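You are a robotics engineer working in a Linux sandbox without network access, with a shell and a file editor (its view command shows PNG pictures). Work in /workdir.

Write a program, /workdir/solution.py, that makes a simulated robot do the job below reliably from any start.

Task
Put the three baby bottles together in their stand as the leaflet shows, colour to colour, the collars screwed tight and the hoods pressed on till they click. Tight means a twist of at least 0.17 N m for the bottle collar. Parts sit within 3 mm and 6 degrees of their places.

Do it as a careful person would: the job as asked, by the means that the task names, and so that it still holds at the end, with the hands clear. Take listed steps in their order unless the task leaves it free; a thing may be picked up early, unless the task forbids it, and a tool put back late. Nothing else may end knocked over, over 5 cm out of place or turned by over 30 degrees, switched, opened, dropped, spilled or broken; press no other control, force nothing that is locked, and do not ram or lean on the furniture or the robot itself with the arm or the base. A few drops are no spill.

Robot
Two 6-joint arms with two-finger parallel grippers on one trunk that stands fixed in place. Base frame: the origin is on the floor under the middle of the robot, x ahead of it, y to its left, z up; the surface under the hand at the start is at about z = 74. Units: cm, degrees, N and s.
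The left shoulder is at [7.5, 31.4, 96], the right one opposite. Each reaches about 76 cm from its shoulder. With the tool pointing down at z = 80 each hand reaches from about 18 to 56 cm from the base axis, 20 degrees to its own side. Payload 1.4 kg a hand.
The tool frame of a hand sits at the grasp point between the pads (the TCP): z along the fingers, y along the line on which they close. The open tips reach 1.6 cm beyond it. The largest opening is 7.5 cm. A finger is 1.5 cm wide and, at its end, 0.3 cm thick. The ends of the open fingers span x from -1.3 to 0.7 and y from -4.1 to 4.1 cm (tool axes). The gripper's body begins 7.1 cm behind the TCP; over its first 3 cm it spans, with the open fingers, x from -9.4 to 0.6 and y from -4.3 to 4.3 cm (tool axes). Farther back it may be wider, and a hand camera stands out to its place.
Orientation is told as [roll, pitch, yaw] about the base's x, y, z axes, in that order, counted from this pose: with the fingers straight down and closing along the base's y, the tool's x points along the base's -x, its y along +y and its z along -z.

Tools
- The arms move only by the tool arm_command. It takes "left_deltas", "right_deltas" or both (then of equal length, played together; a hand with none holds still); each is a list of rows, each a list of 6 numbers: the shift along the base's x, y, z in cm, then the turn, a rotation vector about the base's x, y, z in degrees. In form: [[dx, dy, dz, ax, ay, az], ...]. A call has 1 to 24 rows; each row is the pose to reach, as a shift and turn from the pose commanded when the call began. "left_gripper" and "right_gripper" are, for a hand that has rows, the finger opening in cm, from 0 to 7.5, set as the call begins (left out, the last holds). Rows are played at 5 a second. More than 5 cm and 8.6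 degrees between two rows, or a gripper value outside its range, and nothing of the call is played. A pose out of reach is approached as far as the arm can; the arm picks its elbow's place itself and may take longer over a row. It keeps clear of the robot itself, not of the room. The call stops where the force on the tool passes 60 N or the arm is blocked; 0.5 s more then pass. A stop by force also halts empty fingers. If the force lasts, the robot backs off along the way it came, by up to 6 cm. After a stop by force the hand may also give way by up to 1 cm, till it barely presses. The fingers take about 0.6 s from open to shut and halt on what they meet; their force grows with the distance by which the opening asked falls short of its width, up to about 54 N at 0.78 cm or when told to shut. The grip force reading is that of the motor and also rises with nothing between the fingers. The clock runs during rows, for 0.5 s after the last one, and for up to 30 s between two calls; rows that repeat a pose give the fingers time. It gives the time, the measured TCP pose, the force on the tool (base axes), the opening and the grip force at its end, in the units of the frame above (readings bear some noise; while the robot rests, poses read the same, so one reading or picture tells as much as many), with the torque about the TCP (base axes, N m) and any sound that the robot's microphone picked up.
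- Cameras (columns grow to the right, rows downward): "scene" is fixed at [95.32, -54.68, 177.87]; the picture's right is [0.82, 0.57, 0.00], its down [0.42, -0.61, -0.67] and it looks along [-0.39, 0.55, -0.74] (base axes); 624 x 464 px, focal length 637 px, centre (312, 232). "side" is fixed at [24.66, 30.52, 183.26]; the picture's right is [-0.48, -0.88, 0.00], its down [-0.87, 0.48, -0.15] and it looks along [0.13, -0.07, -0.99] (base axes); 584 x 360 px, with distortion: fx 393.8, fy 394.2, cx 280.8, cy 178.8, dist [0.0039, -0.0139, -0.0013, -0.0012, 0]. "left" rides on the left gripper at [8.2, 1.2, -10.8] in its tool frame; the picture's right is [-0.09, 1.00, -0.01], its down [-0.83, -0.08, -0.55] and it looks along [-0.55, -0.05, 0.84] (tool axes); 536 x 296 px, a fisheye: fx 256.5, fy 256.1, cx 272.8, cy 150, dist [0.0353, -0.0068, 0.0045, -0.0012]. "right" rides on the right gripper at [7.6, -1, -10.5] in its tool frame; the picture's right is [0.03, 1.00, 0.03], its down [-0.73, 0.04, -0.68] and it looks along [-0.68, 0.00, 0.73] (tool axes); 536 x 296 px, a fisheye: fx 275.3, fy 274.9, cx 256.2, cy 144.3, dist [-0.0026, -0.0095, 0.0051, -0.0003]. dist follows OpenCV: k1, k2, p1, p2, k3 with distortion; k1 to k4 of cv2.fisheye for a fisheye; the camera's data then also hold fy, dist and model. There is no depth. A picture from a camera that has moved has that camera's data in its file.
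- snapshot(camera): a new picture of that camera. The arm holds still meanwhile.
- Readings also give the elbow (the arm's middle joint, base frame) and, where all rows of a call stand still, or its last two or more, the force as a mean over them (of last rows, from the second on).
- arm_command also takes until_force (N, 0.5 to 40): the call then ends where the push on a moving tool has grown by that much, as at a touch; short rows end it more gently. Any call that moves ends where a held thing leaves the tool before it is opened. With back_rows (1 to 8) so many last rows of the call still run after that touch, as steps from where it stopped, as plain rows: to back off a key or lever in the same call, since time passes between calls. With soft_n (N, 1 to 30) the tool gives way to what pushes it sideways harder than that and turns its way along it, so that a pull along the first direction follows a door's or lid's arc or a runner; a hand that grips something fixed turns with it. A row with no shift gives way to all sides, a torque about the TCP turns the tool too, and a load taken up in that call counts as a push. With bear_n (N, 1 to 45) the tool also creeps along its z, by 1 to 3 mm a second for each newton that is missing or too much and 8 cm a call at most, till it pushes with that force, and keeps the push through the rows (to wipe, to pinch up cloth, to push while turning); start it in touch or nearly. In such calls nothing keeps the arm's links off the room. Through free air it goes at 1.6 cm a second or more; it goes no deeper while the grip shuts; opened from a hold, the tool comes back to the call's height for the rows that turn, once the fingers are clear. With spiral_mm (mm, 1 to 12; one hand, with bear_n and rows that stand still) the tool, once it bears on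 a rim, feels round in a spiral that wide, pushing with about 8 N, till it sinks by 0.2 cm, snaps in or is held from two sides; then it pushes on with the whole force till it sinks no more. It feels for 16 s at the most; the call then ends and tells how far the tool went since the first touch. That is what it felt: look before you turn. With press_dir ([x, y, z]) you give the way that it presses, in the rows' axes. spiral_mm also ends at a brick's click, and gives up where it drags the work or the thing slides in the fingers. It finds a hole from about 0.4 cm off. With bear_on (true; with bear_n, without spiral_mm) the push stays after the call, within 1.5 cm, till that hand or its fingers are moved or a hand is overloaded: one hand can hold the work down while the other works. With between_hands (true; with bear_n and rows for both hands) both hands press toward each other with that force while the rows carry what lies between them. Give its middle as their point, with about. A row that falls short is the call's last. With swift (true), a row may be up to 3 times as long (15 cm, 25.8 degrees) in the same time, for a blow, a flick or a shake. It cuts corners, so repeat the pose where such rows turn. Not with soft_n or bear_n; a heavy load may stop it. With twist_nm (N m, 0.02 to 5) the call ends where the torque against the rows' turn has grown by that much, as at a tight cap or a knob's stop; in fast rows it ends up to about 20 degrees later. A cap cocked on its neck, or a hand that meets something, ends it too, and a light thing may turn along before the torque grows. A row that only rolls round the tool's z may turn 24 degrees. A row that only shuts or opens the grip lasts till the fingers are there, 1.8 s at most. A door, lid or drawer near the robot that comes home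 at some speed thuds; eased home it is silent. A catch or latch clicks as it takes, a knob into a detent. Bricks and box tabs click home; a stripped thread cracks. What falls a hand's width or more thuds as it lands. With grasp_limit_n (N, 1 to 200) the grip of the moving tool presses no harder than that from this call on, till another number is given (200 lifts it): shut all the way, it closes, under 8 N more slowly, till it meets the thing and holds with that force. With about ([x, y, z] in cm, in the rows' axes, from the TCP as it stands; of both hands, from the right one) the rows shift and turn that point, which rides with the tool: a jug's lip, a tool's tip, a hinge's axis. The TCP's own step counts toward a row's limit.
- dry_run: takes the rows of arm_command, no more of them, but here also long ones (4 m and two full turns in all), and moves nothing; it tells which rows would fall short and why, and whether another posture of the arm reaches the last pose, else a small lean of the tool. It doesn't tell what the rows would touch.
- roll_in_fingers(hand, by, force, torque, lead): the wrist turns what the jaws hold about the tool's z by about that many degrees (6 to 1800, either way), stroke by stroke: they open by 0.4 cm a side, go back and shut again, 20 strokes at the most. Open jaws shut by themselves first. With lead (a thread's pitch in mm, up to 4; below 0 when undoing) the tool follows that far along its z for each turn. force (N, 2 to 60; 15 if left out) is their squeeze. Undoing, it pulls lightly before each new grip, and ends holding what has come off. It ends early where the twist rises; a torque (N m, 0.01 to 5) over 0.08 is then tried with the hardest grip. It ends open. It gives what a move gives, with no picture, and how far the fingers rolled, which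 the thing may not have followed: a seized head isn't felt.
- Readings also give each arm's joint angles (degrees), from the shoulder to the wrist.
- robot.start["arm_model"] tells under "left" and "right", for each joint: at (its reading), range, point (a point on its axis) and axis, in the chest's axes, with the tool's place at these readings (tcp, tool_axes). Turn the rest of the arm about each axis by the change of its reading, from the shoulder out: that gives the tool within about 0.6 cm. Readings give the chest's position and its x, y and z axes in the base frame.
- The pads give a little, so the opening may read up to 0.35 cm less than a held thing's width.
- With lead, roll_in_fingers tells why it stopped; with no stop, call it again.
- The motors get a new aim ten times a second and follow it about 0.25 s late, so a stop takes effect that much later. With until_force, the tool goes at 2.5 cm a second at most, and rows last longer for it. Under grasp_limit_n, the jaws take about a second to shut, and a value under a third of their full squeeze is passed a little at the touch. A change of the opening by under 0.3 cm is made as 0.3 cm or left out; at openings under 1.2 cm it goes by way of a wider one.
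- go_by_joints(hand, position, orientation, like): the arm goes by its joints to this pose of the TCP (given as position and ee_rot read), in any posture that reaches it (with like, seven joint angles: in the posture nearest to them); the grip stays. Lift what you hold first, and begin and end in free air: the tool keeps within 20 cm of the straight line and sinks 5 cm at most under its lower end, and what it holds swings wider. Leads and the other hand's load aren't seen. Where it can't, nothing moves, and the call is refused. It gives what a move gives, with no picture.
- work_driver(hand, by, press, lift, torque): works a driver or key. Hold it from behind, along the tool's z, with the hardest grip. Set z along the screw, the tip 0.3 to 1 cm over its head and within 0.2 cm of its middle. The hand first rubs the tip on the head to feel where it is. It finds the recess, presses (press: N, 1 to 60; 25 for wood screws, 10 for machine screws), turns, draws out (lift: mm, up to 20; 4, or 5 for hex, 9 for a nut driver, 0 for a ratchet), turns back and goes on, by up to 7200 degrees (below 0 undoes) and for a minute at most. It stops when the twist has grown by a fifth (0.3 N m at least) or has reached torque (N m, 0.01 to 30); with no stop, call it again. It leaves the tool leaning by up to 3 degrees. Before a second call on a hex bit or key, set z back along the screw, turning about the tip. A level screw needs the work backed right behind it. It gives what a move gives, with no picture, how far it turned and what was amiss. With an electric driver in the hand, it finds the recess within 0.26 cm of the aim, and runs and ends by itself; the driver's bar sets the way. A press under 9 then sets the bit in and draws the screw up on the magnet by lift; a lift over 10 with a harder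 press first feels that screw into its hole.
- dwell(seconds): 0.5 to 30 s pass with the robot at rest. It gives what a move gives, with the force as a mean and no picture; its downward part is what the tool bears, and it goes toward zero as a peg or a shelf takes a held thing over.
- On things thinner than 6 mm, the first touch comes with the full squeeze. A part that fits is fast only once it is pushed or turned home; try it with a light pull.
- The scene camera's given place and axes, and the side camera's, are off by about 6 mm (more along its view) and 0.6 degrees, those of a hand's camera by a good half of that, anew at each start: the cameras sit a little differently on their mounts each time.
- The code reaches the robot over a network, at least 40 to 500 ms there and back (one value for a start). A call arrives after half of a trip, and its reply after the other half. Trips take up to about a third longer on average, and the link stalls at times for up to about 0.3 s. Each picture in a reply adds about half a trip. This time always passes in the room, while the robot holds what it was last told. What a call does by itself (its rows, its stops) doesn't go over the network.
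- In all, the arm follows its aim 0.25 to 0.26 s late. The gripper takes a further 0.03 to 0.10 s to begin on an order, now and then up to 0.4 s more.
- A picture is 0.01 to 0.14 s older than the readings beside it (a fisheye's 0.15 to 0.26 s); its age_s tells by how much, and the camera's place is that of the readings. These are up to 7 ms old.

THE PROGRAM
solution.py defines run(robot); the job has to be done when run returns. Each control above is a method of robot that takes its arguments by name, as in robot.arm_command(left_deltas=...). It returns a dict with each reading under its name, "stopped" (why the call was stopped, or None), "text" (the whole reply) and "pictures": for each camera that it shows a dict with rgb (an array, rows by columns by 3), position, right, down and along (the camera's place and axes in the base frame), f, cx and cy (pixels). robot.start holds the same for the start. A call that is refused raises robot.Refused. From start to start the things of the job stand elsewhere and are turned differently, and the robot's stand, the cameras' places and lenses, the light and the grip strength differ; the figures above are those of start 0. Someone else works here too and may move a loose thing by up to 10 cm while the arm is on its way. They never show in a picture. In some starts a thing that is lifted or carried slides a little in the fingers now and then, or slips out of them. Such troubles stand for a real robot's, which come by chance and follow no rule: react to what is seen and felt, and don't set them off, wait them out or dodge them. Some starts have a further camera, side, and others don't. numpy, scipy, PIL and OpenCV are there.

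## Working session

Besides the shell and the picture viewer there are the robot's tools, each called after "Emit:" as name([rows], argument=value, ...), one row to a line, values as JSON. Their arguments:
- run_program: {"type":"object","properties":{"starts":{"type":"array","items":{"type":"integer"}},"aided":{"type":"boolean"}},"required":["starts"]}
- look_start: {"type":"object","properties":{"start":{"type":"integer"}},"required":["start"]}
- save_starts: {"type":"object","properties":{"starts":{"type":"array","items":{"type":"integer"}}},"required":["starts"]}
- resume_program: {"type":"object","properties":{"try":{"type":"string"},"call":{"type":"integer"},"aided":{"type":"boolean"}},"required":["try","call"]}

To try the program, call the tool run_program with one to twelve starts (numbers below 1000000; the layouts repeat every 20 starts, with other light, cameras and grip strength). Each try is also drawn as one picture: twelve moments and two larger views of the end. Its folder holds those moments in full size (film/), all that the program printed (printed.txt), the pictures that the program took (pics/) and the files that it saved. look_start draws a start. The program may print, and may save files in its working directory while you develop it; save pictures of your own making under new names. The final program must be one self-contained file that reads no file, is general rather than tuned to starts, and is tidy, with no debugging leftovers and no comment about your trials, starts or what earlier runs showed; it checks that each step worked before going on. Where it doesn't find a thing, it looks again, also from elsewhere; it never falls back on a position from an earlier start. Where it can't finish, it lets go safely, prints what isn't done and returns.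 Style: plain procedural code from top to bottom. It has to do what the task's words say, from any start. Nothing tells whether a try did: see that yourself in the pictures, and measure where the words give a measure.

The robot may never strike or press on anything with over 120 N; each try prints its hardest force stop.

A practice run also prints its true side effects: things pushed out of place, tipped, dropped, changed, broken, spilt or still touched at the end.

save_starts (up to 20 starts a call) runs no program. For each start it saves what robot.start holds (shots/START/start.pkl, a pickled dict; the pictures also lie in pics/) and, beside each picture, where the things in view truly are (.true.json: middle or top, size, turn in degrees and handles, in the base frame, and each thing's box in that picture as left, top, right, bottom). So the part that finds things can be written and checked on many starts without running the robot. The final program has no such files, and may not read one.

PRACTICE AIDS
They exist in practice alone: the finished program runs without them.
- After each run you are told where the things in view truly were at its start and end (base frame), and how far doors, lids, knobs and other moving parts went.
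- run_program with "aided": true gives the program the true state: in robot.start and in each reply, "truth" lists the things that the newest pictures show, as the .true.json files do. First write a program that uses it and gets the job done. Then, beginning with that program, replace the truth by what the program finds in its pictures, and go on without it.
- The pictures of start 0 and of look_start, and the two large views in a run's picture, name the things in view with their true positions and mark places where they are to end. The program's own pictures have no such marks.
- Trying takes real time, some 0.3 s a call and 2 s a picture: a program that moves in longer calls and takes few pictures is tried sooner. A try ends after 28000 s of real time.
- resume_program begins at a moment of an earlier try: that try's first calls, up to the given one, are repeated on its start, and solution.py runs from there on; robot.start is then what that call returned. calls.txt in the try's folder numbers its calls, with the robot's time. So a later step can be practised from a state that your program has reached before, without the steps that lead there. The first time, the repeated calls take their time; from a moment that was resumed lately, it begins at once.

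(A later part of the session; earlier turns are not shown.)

Emit:
resume_program(try="013_start0", call=363, aided=true)

```text
start 0: the program ran to its end; ended at 497 s after 72 calls; force stops 0; side effects: none; picture: runs/014_start0/film.png
truly, at the start (base frame, cm): bottle stand middle [43.0, 29.2, 75.7], turned -83.0 degrees; vented baby bottle middle [31.9, 44.2, 80.1], turned -93.0 degrees; vent tube middle [40.9, 52.7, 80.4], turned 99.0 degrees; latex teat middle [55.7, -3.7, 75.9], turned -58.0 degrees; vented baby bottle middle [29.1, 54.9, 80.1], turned -68.0 degrees; vent tube middle [41.1, 59.2, 80.4], turned 161.0 degrees; latex teat middle [33.0, -2.4, 75.9], turned -85.0 degrees; vented baby bottle middle [25.9, 64.5, 80.1], turned -68.0 degrees; vent tube middle [41.3, 65.7, 80.4], turned -18.0 degrees; latex teat middle [50.0, 6.3, 75.9], turned -71.0 degrees; bottle collar middle [41.1, 8.1, 75.0], turned -64.0 degrees; bottle hood middle [58.0, -12.2, 76.4], turned -104.0 degrees; bottle collar middle [44.9, -4.2, 75.0], turned -93.0 degrees; bottle hood middle [49.3, -16.9, 76.4], turned -123.0 degrees; bottle collar middle [39.3, -14.4, 75.0], turned -68.0 degrees; bottle hood middle [33.0, 5.9, 76.4], turned -90.0 degrees
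truly, at the end (base frame, cm): bottle stand middle [43.0, 29.2, 75.7], turned -83.0 degrees; vented baby bottle middle [41.9, 37.6, 80.9], turned 156.0 degrees; vent tube middle [41.9, 37.5, 83.4], turned -14.0 degrees; latex teat middle [55.7, -3.7, 75.9], turned -58.0 degrees; vented baby bottle middle [29.1, 54.9, 80.1], turned -68.0 degrees; vent tube middle [41.1, 59.2, 80.4], turned 161.0 degrees; latex teat middle [41.9, 37.5, 89.1], turned -117.0 degrees; vented baby bottle middle [25.9, 64.5, 80.1], turned -68.0 degrees; vent tube middle [41.3, 65.7, 80.4], turned -18.0 degrees; latex teat middle [50.0, 6.3, 75.9], turned -71.0 degrees; bottle collar middle [41.9, 37.6, 86.7], turned 31.0 degrees; bottle hood middle [58.0, -12.2, 76.4], turned -104.0 degrees; bottle collar middle [44.9, -4.2, 75.0], turned -93.0 degrees; bottle hood middle [49.3, -16.9, 76.4], turned -123.0 degrees; bottle collar middle [39.3, -14.4, 75.0], turned -68.0 degrees; bottle hood middle [33.0, 5.9, 76.4], turned -90.0 degrees
```

```bash
cd /workdir && cut -c1-230 runs/014_start0/log.txt | grep -v ' see '
```

```text
[371 410] press [0, 0, -2] [0, 0, 0] yaw 34.8 rel 236.0 [42.1 37.6 12.7] y-94 t0 .9] y30 t0  [43.  29.2  1.7] y-83 t0  F [-2.6, -0.2, 1.3] M [-0.03, -0.05, 0.04] w 4.43 g 53.7 lag [-0.02  0.45  0.33 -0.32  0.03 -0.  ]
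[372 411] press [0, 0, -2] [0, 0, 0] yaw 34.8 rel 236.0 [42.1 37.6 12.7] y-94 t0 .9] y30 t0  [43.  29.2  1.7] y-83 t0  F [1.1, -0.1, 0.8] M [-0.01, 0.05, 0.0] w 4.43 g 53.5 lag [-0.02  0.56  0.17 -0.08  0.26  0.  ]
[373 412]    turn yaw 25.7 rel 236.0 [41.9 37.8 12.7] y-103 t0 .9] y21 t0  [43.  29.2  1.7] y-83 t0  F [-3.7, 0.5, 0.8] M [0.0, -0.06, 0.02] w 4.43 g 54.7 lag [-0.17  0.71 -0.03 -0.18  0.03 -0.54]
[374 414]    turn yaw 15.5 rel 235.0 [41.9 37.7 12.7] y-114 t0 .9] y11 t0  [43.  29.2  1.7] y-83 t0  F [-1.6, -0.6, 0.8] M [-0.04, -0.01, 0.05] w 4.43 g 54.0 lag [-0.22  0.74 -0.06 -0.19  0.19 -0.39]
[375 416]    turn yaw 5.5 rel 236.0 [41.9 37.8 12.7] y-123 t0 6.9] y1 t0  [43.  29.2  1.7] y-83 t0  F [-2.2, -0.3, 1.7] M [-0.03, 0.0, 0.05] w 4.43 g 53.9 lag [-0.14  0.72 -0.03 -0.25 -0.02 -0.45]
[376 418]    turn yaw -4.4 rel 236.0 [42.  37.8 12.7] y-133 t0 .9] y-9 t0  [43.  29.2  1.7] y-83 t0  F [-0.7, -0.3, 1.8] M [0.04, 0.01, 0.05] w 4.43 g 53.9 lag [-0.28  0.61  0.15 -0.21  0.17 -0.41]
[377 420]    turn yaw -14.0 rel 235.0 [42.1 37.8 12.7] y-143 t0 9] y-18 t0  [43.  29.2  1.7] y-83 t0  F [0.4, -0.3, 2.4] M [0.05, -0.03, 0.04] w 4.43 g 53.7 lag [-0.19  0.24  0.71 -0.49  0.   -0.88]
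[378 422]    turn yaw -24.2 rel 236.0 [42.1 37.8 12.7] y-153 t0 9] y-29 t0  [43.  29.2  1.7] y-83 t0  F [1.3, 0.5, 2.6] M [0.01, -0.03, 0.07] w 4.43 g 54.7 lag [-0.16  0.21  0.76 -0.55 -0.04 -0.69]
[380 424]    open yaw -24.1 rel 236.0 [42.  37.8 12.7] y-153 t0 9] y-29 t0  [43.  29.2  1.7] y-83 t0  F [-0.4, 1.3, -0.4] M [0.03, -0.03, 0.01] w 6.03 g 0.1 lag [-0.04 -0.01  0.02 -0.   -0.   -0.06]
[388 433] press [0, -3, -5] [0.2, 0, 0] yaw 35.0 rel 235.0 [42.  37.7 12.7] y-154 t0 9] y-29 t0  [43.  29.2  1.7] y-83 t0  F [-3.0, 0.5, 4.0] M [0.19, -0.06, -0.05] w 4.45 g 54.1 lag [-0.43  1.1   0.83  0.1  -0.95  0.33]
[389 434] press [0, -3, -5] [0.2, 0, 0] yaw 34.8 rel 235.0 [42.  37.7 12.7] y-154 t0 9] y-29 t0  [43.  29.2  1.7] y-83 t0  F [1.6, 1.8, 5.3] M [0.2, -0.01, 0.03] w 4.45 g 53.8 lag [-0.64  1.36  0.77  0.27 -1.2   0.56]
[390 435]    turn yaw 25.8 rel 235.0 [41.9 37.5 12.7] y-163 t0 9] y-38 t0  [43.  29.2  1.7] y-83 t0  F [-2.6, 1.0, 3.2] M [0.14, -0.03, 0.04] w 4.43 g 54.2 lag [-0.44  1.44  0.63 -0.15 -1.46 -0.5 ]
[391 437]    turn yaw 16.0 rel 235.0 [41.9 37.5 12.7] y-173 t0 9] y-48 t0  [43.  29.2  1.7] y-83 t0  F [-0.7, 1.2, 4.6] M [0.1, -0.01, 0.09] w 4.43 g 53.9 lag [-0.41  1.57  0.38  0.02 -1.57 -0.68]
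[392 439]    turn yaw 5.4 rel 236.0 [41.9 37.5 12.7] y177 t0 9] y-59 t0  [43.  29.2  1.7] y-83 t0  F [0.3, 0.0, 4.0] M [0.19, -0.03, 0.08] w 4.43 g 54.2 lag [-0.38  1.52  0.45  0.01 -1.64 -0.08]
[393 441]    turn yaw -4.0 rel 235.0 [41.9 37.6 12.7] y167 t0 9] y-68 t0  [43.  29.2  1.7] y-83 t0  F [-1.0, -0.5, 4.8] M [0.16, -0.08, 0.05] w 4.43 g 54.3 lag [-0.54  1.42  0.61 -0.12 -1.73 -0.5 ]
[394 443]    turn yaw -14.2 rel 235.0 [42.1 37.6 12.7] y157 t0 9] y-78 t0  [43.  29.2  1.7] y-83 t0  F [1.0, 1.7, 4.7] M [0.11, -0.14, 0.03] w 4.43 g 53.9 lag [-0.4   1.08  1.1  -0.2  -2.12 -0.44]
[395 444]    turn yaw -24.0 rel 235.0 [42.1 37.6 12.7] y147 t0 9] y-88 t0  [43.  29.2  1.7] y-83 t0  F [2.2, 1.5, 5.5] M [0.13, -0.14, 0.06] w 4.43 g 54.3 lag [-0.41  0.97  1.27 -0.21 -2.28 -0.65]
[397 447]    open yaw -23.9 rel 235.0 [42.1 37.7 12.7] y147 t0 9] y-88 t0  [43.  29.2  1.7] y-83 t0  F [1.2, 1.4, 0.8] M [0.02, 0.03, 0.03] w 6.03 g 0.1 lag [ 0.01  0.03 -0.02  0.04 -0.08 -0.01]
[409 459] press [0, -5, -5] [0.4, 0, 0] yaw 34.4 rel 236.0 [42.1 37.5 12.7] y147 t0 9] y-89 t0  [43.  29.2  1.7] y-83 t0  F [-1.6, 4.1, 5.4] M [0.12, -0.12, -0.08] w 4.45 g 53.7 lag [-0.9   1.18  0.99  0.45 -1.94  0.7 ]
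[410 460] press [0, -5, -5] [0.4, 0, 0] yaw 34.2 rel 236.0 [42.1 37.4 12.7] y147 t1 9] y-89 t1  [43.  29.2  1.7] y-83 t0  F [-5.0, 2.3, 5.6] M [0.13, -0.15, 0.01] w 4.45 g 54.0 lag [-1.06  1.27  0.95  0.35 -2.16  0.77]
[411 462]    turn yaw 25.3 rel 236.0 [42.1 37.3 12.7] y138 t1 9] y-98 t1  [43.  29.2  1.7] y-83 t0  F [-0.6, 2.5, 4.7] M [0.18, -0.08, 0.1] w 4.45 g 53.7 lag [-0.79  1.43  0.8   0.47 -2.8  -0.4 ]
[412 463]    turn yaw 15.2 rel 235.0 [42.1 37.3 12.7] y127 t1 ] y-108 t1  [43.  29.2  1.7] y-83 t0  F [-1.9, 2.6, 3.9] M [0.16, 0.0, 0.05] w 4.45 g 53.9 lag [-0.85  1.62  0.51  0.56 -2.91 -0.17]
[413 465]    turn yaw 5.1 rel 235.0 [42.1 37.3 12.7] y117 t1 ] y-118 t1  [43.  29.2  1.7] y-83 t0  F [-2.9, 2.6, 3.9] M [0.11, -0.05, 0.07] w 4.45 g 53.8 lag [-0.84  1.54  0.58  0.47 -3.07 -0.04]
[414 467]    turn yaw -4.8 rel 235.0 [42.1 37.3 12.7] y107 t1 ] y-128 t1  [43.  29.2  1.7] y-83 t0  F [1.1, 2.6, 3.7] M [0.22, -0.05, 0.06] w 4.45 g 53.9 lag [-0.89  1.31  0.93  0.14 -3.05 -0.07]
[415 469]    turn yaw -14.8 rel 235.0 [42.1 37.3 12.7] y97 t1 ] y-138 t1  [43.  29.2  1.7] y-83 t0  F [1.4, 2.6, 4.5] M [0.23, -0.08, 0.05] w 4.45 g 53.9 lag [-0.82  1.09  1.18 -0.04 -3.33 -0.16]
[416 471]    turn yaw -24.9 rel 235.0 [42.1 37.3 12.7] y87 t2 ] y-148 t2  [43.  29.2  1.7] y-83 t0  F [0.5, 2.9, 4.1] M [0.18, -0.06, 0.08] w 4.45 g 53.6 lag [-0.68  1.17  1.04  0.07 -3.63 -0.25]
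[418 473]    open yaw -24.9 rel 236.0 [42.1 37.6 12.7] y88 t0 ] y-148 t0  [43.  29.2  1.7] y-83 t0  F [1.7, 0.3, -0.6] M [0.02, 0.01, 0.0] w 6.05 g 0.0 lag [-0.03 -0.04  0.02  0.02  0.    0.03]
[425 482] press [0, -8, -8] [0.6, 0, 0] yaw 35.2 rel 236.0 [42.1 37.5 12.6] y88 t0 ] y-148 t0  [43.  29.2  1.7] y-83 t0  F [0.4, 5.2, 8.5] M [0.23, -0.07, 0.0] w 4.45 g 54.2 lag [-1.27  1.86  1.44  0.81 -2.98  0.88]
[426 483] press [0, -8, -8] [0.6, 0, 0] yaw 34.9 rel 235.0 [42.1 37.4 12.7] y87 t1 ] y-148 t1  [43.  29.2  1.7] y-83 t0  F [2.4, 5.5, 10.4] M [0.16, -0.07, -0.03] w 4.45 g 53.7 lag [-1.55  2.19  1.32  0.99 -3.82  1.21]
[427 485]    turn yaw 25.6 rel 235.0 [42.1 37.2 12.7] y78 t2 ] y-157 t2  [43.  29.2  1.7] y-83 t0  F [1.0, 3.8, 8.6] M [0.33, -0.05, 0.07] w 4.45 g 53.9 lag [-1.25  2.21  1.33  0.68 -4.64  0.21]
[428 486]    turn yaw 16.0 rel 236.0 [42.1 37.2 12.7] y69 t2 ] y-167 t2  [43.  29.2  1.7] y-83 t0  F [-1.4, 3.9, 8.2] M [0.29, -0.02, 0.08] w 4.45 g 54.1 lag [-1.19  2.31  1.16  0.64 -5.18 -0.13]
[429 488]    turn yaw 5.9 rel 235.0 [42.1 37.2 12.7] y58 t2 ] y-177 t2  [43.  29.2  1.7] y-83 t0  F [-3.5, 3.1, 6.7] M [0.32, -0.07, 0.07] w 4.45 g 53.5 lag [-1.33  2.16  1.35  0.35 -5.25  0.17]
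[430 490]    turn yaw -4.2 rel 235.0 [42.1 37.1 12.7] y48 t2  ] y173 t2  [43.  29.2  1.7] y-83 t0  F [2.3, 4.3, 9.0] M [0.3, -0.06, 0.12] w 4.45 g 54.1 lag [-1.12  2.    1.54  0.24 -5.65  0.07]
[431 492]    turn yaw -14.2 rel 235.0 [42.1 37.2 12.7] y38 t2  ] y163 t2  [43.  29.2  1.7] y-83 t0  F [-0.1, 4.8, 7.5] M [0.32, -0.04, 0.09] w 4.45 g 53.6 lag [-1.23  1.83  1.77 -0.01 -5.86  0.15]
[432 494]    turn yaw -24.1 rel 235.0 [42.1 37.2 12.7] y28 t2 9] y153 t2  [43.  29.2  1.7] y-83 t0  F [2.8, 3.3, 8.5] M [0.28, -0.06, 0.06] w 4.45 g 53.6 lag [-1.39  1.84  1.7   0.15 -5.94  0.02]
[434 497]    open yaw -24.1 rel 235.0 [41.9 37.6 12.7] y31 t0 9] y156 t0  [43.  29.2  1.7] y-83 t0  F [0.8, -0.2, 0.1] M [0.02, 0.0, -0.01] w 6.05 g 0.2 lag [-0.07  0.06  0.04 -0.08 -0.22  0.07]
[435 497] DONE
```

```bash
cd /workdir && wc -l src/*.py dev/*.py && cat src/a_head.py src/b_kin.py
```

```text
   81 src/a_head.py
  115 src/b_kin.py
  145 src/c_move.py
  437 src/d_see.py
   45 src/e_hold.py
   11 dev/aims.py
   79 dev/ba0.py
   35 dev/base0.py
   63 dev/base1.py
   17 dev/ck.py
    5 dev/core.py
   25 dev/e1.py
   46 dev/e2.py
   17 dev/e3.py
   17 dev/e4.py
   18 dev/e5.py
   17 dev/e6.py
   19 dev/e7.py
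   19 dev/e8.py
   47 dev/fing.py
   17 dev/fing2.py
   71 dev/gt.py
   57 dev/hooks.py
   36 dev/kerr.py
   47 dev/kerr2.py
   34 dev/kin.py
   16 dev/mont.py
   21 dev/replay.py
   25 dev/stiff.py
   23 dev/unwrap.py
   97 dev/vis0.py
   27 dev/x.py
 1729 total
"""Put three baby bottles together in their stand.

Frames: the robot is commanded in its base frame.  Everything else is worked out
in the table frame, which has the base frame's axes and z = 0 on the table top.
Lengths are in cm; angles are in radians unless a name or a comment says degrees.
"""
import itertools

import cv2
import numpy as np
from scipy.spatial.transform import Rotation

HANDS = ("left", "right")
COLOURS = ("green", "yellow", "pink")
UP = np.array([0.0, 0.0, 1.0])

# ---------------------------------------------------------------- the arms

TABLE_HEIGHT = 74.0
SHOULDER = {"left": np.array([6.0, 30.0, 96.0]), "right": np.array([6.0, -30.0, 96.0])}
TOOL_DOWN = np.diag([-1.0, 1.0, -1.0])
WRIST_TO_TCP = np.array([4.4, 0.0, 16.635])
# Joints: swivel, shoulder, elbow, wrist pitch, wrist side, roll.
LOWER = np.radians([-140, -88, 25, -88, -88, -118])
UPPER = np.radians([140, 118, 175, 88, 88, 118])
DEAD_BAND = np.radians([0.2, 0.65, 0.6, 0.55, 0.5, 0.4])
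STIFFNESS = np.array([80.0, 80.0, 80.0, 10.0, 10.0, 10.0])  # N m per radian
PLAY_WIDTH = np.radians(0.17)

# Sections of a finger: tool z, how far it reaches along tool x, its inner and its outer face.
FINGER = np.array([[1.55, -0.5, 0.01, 0.17], [0.65, -1.4, 0.01, 0.33], [-0.5, -2.4, 0.04, 0.53],
                   [-1.5, -3.25, 0.11, 0.7], [-5.35, -8.2, 0.3, 2.35], [-6.15, -9.4, 0.3, 2.35]])
FINGER_BACK = 0.75

# What makes the true hand differ from the read one; the pictures estimate all of it.
BASE, OFFSET, SAG, PLAY, DRIFT, MOUNT = (slice(k, k + 6) for k in range(0, 36, 6))
CALIBRATION = np.r_[0, 0, -0.25, np.radians([0, -0.85, 0]),
                    np.radians([0, 0, 0.5, 0, 0, 0]),
                    np.radians([0, 0.05, -0.05, 0.55, 0.9, 0]),
                    np.radians([0.15, 0.05, 0.03, 0.03, 0.1, 0.05]),
                    np.zeros(12)]
CALIBRATION_SD = np.r_[1.0, 0.3, 0.3, np.radians([0.2, 0.35, 0.05]),
                       np.radians([0.5, 0.45, 0.6, 2.5, 1.9, 2.5]),
                       np.radians([0, 0.03, 0.12, 0.2, 0.3, 0]),
                       np.radians([0.03, 0.03, 0.02, 0.02, 0.03, 0.02]),
                       np.radians([0.04, 0.05, 0.05, 0.07, 0.07, 0.07]),
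                       0.32, 0.24, 0.4, np.radians([0.3, 0.3, 0.3])]

# ---------------------------------------------------------------- the parts

# Half outlines (radius, height) of the round parts, from the bottom up.
PROFILE = {
    "bottle": np.array([[0, 0], [2.26, 0], [2.54, 0.46], [2.55, 8.2], [2.49, 9.0], [2.24, 9.7],
                        [1.86, 10.4], [1.82, 12.2], [0, 12.2]]),
    "vent": np.array([[0, -8.55], [0.38, -8.55], [0.42, -3.1], [1.3, -0.8], [1.33, 0], [1.76, 0],
                      [1.76, 0.15], [0.84, 0.15], [0.84, 1.23], [0.68, 1.35], [0, 1.35]]),
    "teat": np.array([[0, 0], [1.77, 0], [1.77, 0.19], [1.3, 0.2], [1.34, 1.25], [1.18, 1.76],
                      [0.58, 2.58], [0.57, 3.02], [0.53, 3.52], [0.32, 3.79], [0, 3.8]]),
    "collar": np.array([[0, 0], [2.26, 0], [2.28, 1.1], [2.18, 1.48], [2.0, 2.08], [0, 2.08]]),
    "hood": np.array([[0, 0], [2.31, 0], [2.31, 2.42], [2.24, 3.19], [2.16, 3.77], [1.9, 4.22],
                      [1.68, 4.54], [1.21, 4.71], [0, 4.8]]),
}
# Further circles that show on a part: radius, height, and whether they lie on its top.
MARKINGS = {"bottle": [(2.56, 7.43, False), (2.56, 8.47, False)], "vent": [(0.36, 1.35, True)],
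            "teat": [], "collar": [(1.33, 2.07, True)], "hood": []}
STAND_SIZE = np.array([13.52, 4.51, 3.33])  # half length, half width, height
HOLE_PITCH, HOLE_RADIUS, HOLE_FLOOR = 8.5, 2.59, 0.78
RACK_HEIGHT = 10.05

# The link to the robot, its newest reading, each arm's state, the things on the table,
# and the covariance of everything that is estimated.
LINK = {}
ARM = {}
THINGS = []
BELIEF = {}


class Trouble(Exception):
    """A step could not be done."""


# ================================================================ geometry

def turn(vector):
    """Rotation matrix of a rotation vector."""
    return cv2.Rodrigues(np.asarray(vector, float))[0]


def turn_vector(matrix):
    return Rotation.from_matrix(matrix).as_rotvec()


def about(axis, angle):
    """Rotation matrix about the x, y or z axis (0, 1, 2)."""
    return turn(np.eye(3)[axis] * angle)


def unit(vector):
    return vector / (np.linalg.norm(vector, axis=-1, keepdims=True) + 1e-12)


def tool_axes(yaw, pitch):
    """Tool axes with level jaws, the fingers leaning forward by pitch from straight down."""
    return about(2, yaw) @ about(1, -pitch) @ TOOL_DOWN


def bearing(hand, point):
    return np.arctan2(point[1] - SHOULDER[hand][1], point[0] - SHOULDER[hand][0])


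# ================================================================ kinematics

def chain(hand, q):
    """Joint places and axes, the TCP and the tool axes in the base frame."""
    swivel = about(2, q[0])
    upper = swivel @ about(1, q[1])
    fore = upper @ about(1, q[2] - np.pi / 2)
    wrist = fore @ about(1, q[3] - np.pi / 2)
    palm = wrist @ about(0, q[4])
    tool = palm @ about(2, q[5]) @ TOOL_DOWN
    links = [SHOULDER[hand], swivel @ [2, 0, 0], upper @ [0, 0, 26.4], fore @ [24.5, 0, 6],
             wrist @ [0, 0, -7.395], np.zeros(3)]
    places = np.cumsum(links, axis=0)
    axes = np.array([UP, swivel[:, 1], swivel[:, 1], swivel[:, 1], wrist[:, 0], palm[:, 2]])
    return places, axes, places[5] + tool @ WRIST_TO_TCP, tool


def forward(hand, q):
    return chain(hand, q)[2:]


def inverse(hand, point, axes):
    """Joint angles for a pose in the base frame, or None beyond the arm's length."""
    wrist = point - axes @ WRIST_TO_TCP - SHOULDER[hand]
    swivel = np.arctan2(wrist[1], wrist[0])
    m = about(2, -swivel) @ axes @ TOOL_DOWN
    pitch = np.arctan2(m[0, 2], m[2, 2])
    x = np.hypot(wrist[0], wrist[1]) - 2 + 7.395 * np.sin(pitch)
    z = wrist[2] + 7.395 * np.cos(pitch)
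    fore = np.hypot(24.5, 6)
    cosine = (x * x + z * z - 26.4 ** 2 - fore ** 2) / (2 * 26.4 * fore)
    if abs(cosine) > 1:
        return None
    bend = np.arccos(cosine)
    shoulder = np.arctan2(x, z) - np.arctan2(fore * np.sin(bend), 26.4 + fore * cosine)
    elbow = bend + np.arctan2(6, 24.5)
    return np.array([swivel, shoulder, elbow, pitch - shoulder - elbow + np.pi,
                     np.arcsin(np.clip(-m[1, 2], -1, 1)), np.arctan2(m[1, 0], m[1, 1])])


def jacobian(hand, q):
    """Motion of the TCP (metres, radians) per radian of each joint."""
    places, axes, tcp, _ = chain(hand, q)
    return np.vstack([np.cross(axes, tcp - places).T / 100, axes.T])


def weight_torques(hand, q):
    """Roughly what the arm's own weight puts on each joint, in N m."""
    places, axes, _, tool = chain(hand, q)
    centres = np.array([places[0], places[1:3].mean(0), places[2:4].mean(0),
                        0.3 * places[3] + 0.7 * places[4], places[4] + tool @ [0, 0, 2],
                        places[4] + tool @ [1, 0, 8]])
    weights = -0.098 * np.array([0, 1.2, 0.9, 0.45, 0.4, 0.6])[:, None] * UP
    return np.array([axes[j] @ np.cross(centres[j:] - places[j], weights[j:]).sum(0)
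                     for j in range(6)])


def joint_errors(cal, torques, play):
    return cal[OFFSET] + cal[SAG] * torques + cal[PLAY] * play + cal[DRIFT]


def true_hand(hand, cal, q, torques, play):
    """The TCP and tool axes in the table frame, for joints that read q."""
    point, axes = forward(hand, q + joint_errors(cal, torques, play))
    lean = turn(cal[BASE][3:])
    return (SHOULDER[hand] + cal[BASE][:3] - TABLE_HEIGHT * UP + lean @ (point - SHOULDER[hand]),
            lean @ axes)


def hand_pose(hand):
    arm = ARM[hand]
    return true_hand(hand, arm["cal"], arm["q"], weight_torques(hand, arm["q"]), arm["play"])


def joints_for(hand, point, axes, margin=0.03):
    """What the joints must read for a pose in the table frame; None if it is out of reach."""
    cal = ARM[hand]["cal"]
    back = turn(-cal[BASE][3:])
    origin = SHOULDER[hand] + cal[BASE][:3] - TABLE_HEIGHT * UP
    q = inverse(hand, SHOULDER[hand] + back @ (point - origin), back @ axes)
    if q is None:
        return None
    q = q - joint_errors(cal, weight_torques(hand, q), 0.0)
    return q if np.all(q > LOWER + margin) and np.all(q < UPPER - margin) else None
```

```bash
cd /workdir && cat src/c_move.py src/e_hold.py
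```

```text
# ================================================================ moving

def take_reading(reply):
    """Note the newest reading, and follow each joint's play and drift."""
    LINK["now"] = reply
    for hand, arm in ARM.items():
        axes = Rotation.from_euler("xyz", reply[hand + "_ee_rot"], degrees=True).as_matrix()
        q = inverse(hand, np.array(reply[hand + "_position"], float), axes @ TOOL_DOWN)
        if q is None:
            continue
        step = q - arm["q"]
        step[np.abs(step) < np.radians(0.02)] = 0
        arm["q"] = q
        arm["play"] = np.clip(arm["play"] - step / PLAY_WIDTH, -1, 1)
        keep = np.exp(-np.sqrt(np.abs(step) / np.radians(8)))
        rows = arm["index"][DRIFT]
        cov = BELIEF["cov"]
        arm["cal"][DRIFT] *= keep
        cov[rows] *= keep[:, None]
        cov[:, rows] *= keep
        cov[rows, rows] += (1 - keep ** 2) * CALIBRATION_SD[DRIFT] ** 2


def jaw_width(hand):
    return LINK["now"][hand + "_gripper_width"]


def wrench(hand):
    return np.r_[LINK["now"][hand + "_force"], LINK["now"][hand + "_moment"]]


def guess_aim(hand):
    """After a call that ended early: the motors' aim, from the torque that they give."""
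    arm = ARM[hand]
    arm["aim"] = arm["q"] - jacobian(hand, arm["q"]).T @ wrench(hand) / STIFFNESS


def play_aims(hand, aims, opening=None, **options):
    """Send the motors' aim through these joint angles, one row each. False if cut short."""
    arm = ARM[hand]
    for first in range(0, len(aims), 24):
        part = aims[first:first + 24]
        point, axes = forward(hand, arm["aim"])
        rows = []
        for aim in part:
            row_point, row_axes = forward(hand, aim)
            rows.append(np.r_[row_point - point, np.degrees(turn_vector(row_axes @ axes.T))].tolist())
        order = {hand + "_deltas": rows, **options}
        if opening is not None:
            order[hand + "_gripper"] = float(np.clip(opening, 0, 7.5))
        reply = LINK["robot"].arm_command(**order)
        take_reading(reply)
        arm["aim"] = np.array(part[-1])
        if reply["stopped"] or any("out of reach" in key for key in reply):
            guess_aim(hand)
            return False
    return True


def in_rows(hand, waypoints, speed):
    """Rows from the present aim through these joint angles, at most speed cm apart."""
    rows, last = [], ARM[hand]["aim"]
    for goal in waypoints:
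        count = 1
        while True:
            steps = np.linspace(last, goal, count + 1)
            poses = [forward(hand, q) for q in steps]
            worst = max(max(np.linalg.norm(b[0] - a[0]) / speed,
                            np.linalg.norm(turn_vector(b[1] @ a[1].T)) / np.radians(7.5))
                        for a, b in zip(poses, poses[1:]))
            if worst <= 1:
                break
            count = max(count + 1, int(count * worst))
        rows += list(steps[1:])
        last = goal
    return rows


def line_joints(hand, start, goal, spacing):
    """Joint angles along the straight line between two poses; None if it leaves the reach."""
    twist = turn_vector(goal[1] @ start[1].T)
    length = max(np.linalg.norm(goal[0] - start[0]) / spacing, np.linalg.norm(twist) / np.radians(6.5))
    count = max(1, int(np.ceil(length)))
    path = [joints_for(hand, start[0] + k * (goal[0] - start[0]), turn(k * twist) @ start[1],
                       0.03 if k == 1 else 0.01) for k in np.linspace(0, 1, count + 1)[1:]]
    return None if any(q is None for q in path) else path


def with_lead(hand, path, share=0.75):
    """Aims that lead each moving joint by its friction and its play, so that it keeps to the path."""
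    arm = ARM[hand]
    slack = arm["cal"][PLAY]
    last, side, aims = arm["q"] + slack * arm["play"], np.zeros(6), []
    for q in path:
        moves = np.abs(q - last) > np.radians(0.05)
        side = np.where(moves, np.sign(q - last), side)
        last = np.where(moves, q, last)
        aims.append(np.where(side == 0, arm["q"], q + side * (slack + share * DEAD_BAND)))
    return aims


def follow(hand, path, speed=4.5, opening=None):
    return play_aims(hand, in_rows(hand, with_lead(hand, path), speed), opening)


def pose_error(hand, point, axes, lever):
    """How far the TCP, or a point that rides at lever from it, is off its place."""
    now_point, now_axes = hand_pose(hand)
    return max(np.linalg.norm(now_point - point),
               np.linalg.norm(now_point + now_axes @ lever - point - axes @ lever))


def settle(hand, point, axes, within, lever=(0, 0, 3)):
    """Nudge the joints through their friction till the hand is at the pose."""
    arm = ARM[hand]
    for _ in range(6):
        goal = joints_for(hand, point, axes, 0.0)
        if goal is None or pose_error(hand, point, axes, lever) <= within:
            return
        slack = arm["cal"][PLAY]
        miss = goal - arm["q"] - slack * arm["play"]
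        side = np.sign(miss)
        travel = miss + slack * (side + arm["play"]) * np.minimum(1, np.abs(miss) / np.radians(0.12))
        lead = np.maximum((arm["aim"] - arm["q"]) * side, 0.7 * DEAD_BAND)
        lead = np.minimum(lead, DEAD_BAND + np.radians(0.9))
        aim = np.where(np.abs(miss) > np.radians(0.04), arm["q"] + travel + side * lead, arm["aim"])
        if not play_aims(hand, in_rows(hand, [np.clip(aim, LOWER, UPPER)], 2.0)):
            return


def go(hand, point, axes, speed=3.5, within=None, opening=None, lever=(0, 0, 3)):
    """Move the hand in a straight line; with within, end that close to the pose."""
    path = line_joints(hand, hand_pose(hand), (point, axes), speed)
    if path is None:
        raise Trouble("the %s hand cannot reach a pose" % hand)
    done = follow(hand, path, opening=opening)
    if done and within is not None:
        settle(hand, point, axes, within, lever)
    return done


def set_jaws(hand, opening, force=200, rows=3):
    play_aims(hand, [ARM[hand]["aim"]] * rows, opening, grasp_limit_n=force)


# ================================================================ holding

# Per kind: the fingertips' height on the part, its width there, the opening to come with, the squeeze.
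GRIP = {"bottle": (7.0, 5.1, 7.5, 25), "vent": (0.35, 1.68, 4.0, 25), "teat": (0.45, 2.66, 5.0, 10),
        "collar": (0.3, 4.55, 6.6, 30), "hood": (1.2, 4.6, 6.6, 25)}
PAD = np.array([-0.1, 0.0, 0.8])  # where a held part's axis crosses the pads, in the tool frame


def grasp_pose(kind, at, yaw, pitch):
    """The hand's pose that takes an upright part standing at this place."""
    axes = tool_axes(yaw, pitch)
    corners = np.array([[x, 0, FINGER[0, 0]] for x in (FINGER[0, 1], FINGER_BACK)])
    drop = -((corners - PAD) @ axes[2]).min()
    return at + (GRIP[kind][0] + drop) * UP - axes @ PAD, axes


def world_pose(thing):
    """A thing's origin and axes in the table frame, whether or not it is held."""
    if thing["holder"] is None:
        return thing["at"], thing["axes"]
    point, axes = hand_pose(thing["holder"])
    return point + axes @ thing["at"], axes @ thing["axes"]


def swing(start, end):
    """The smallest rotation that takes one direction to another."""
    normal = np.cross(start, end)
    return turn(unit(normal) * np.arctan2(np.linalg.norm(normal), start @ end))


def hold(hand, thing):
    """From now on the thing rides in the hand, centred between the pads."""
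    point, axes = hand_pose(hand)
    at, own = axes.T @ (thing["at"] - point), axes.T @ thing["axes"]
    own = swing(own[:, 2], unit(own[:, 2] * [1, 0, 1])) @ own
    put_thing(thing, at * [1, 0, 1], own, [0.12, 0.1, 0.12, 0.012, 0.02, 0.012], hand)


def carry_pose(thing, at, yaw, pitch):
    """The hand's pose that has the held thing upright at this place."""
    axes = tool_axes(yaw, pitch)
    axes = swing(axes @ thing["axes"][:, 2], UP) @ axes
    return at - axes @ thing["at"], axes
```

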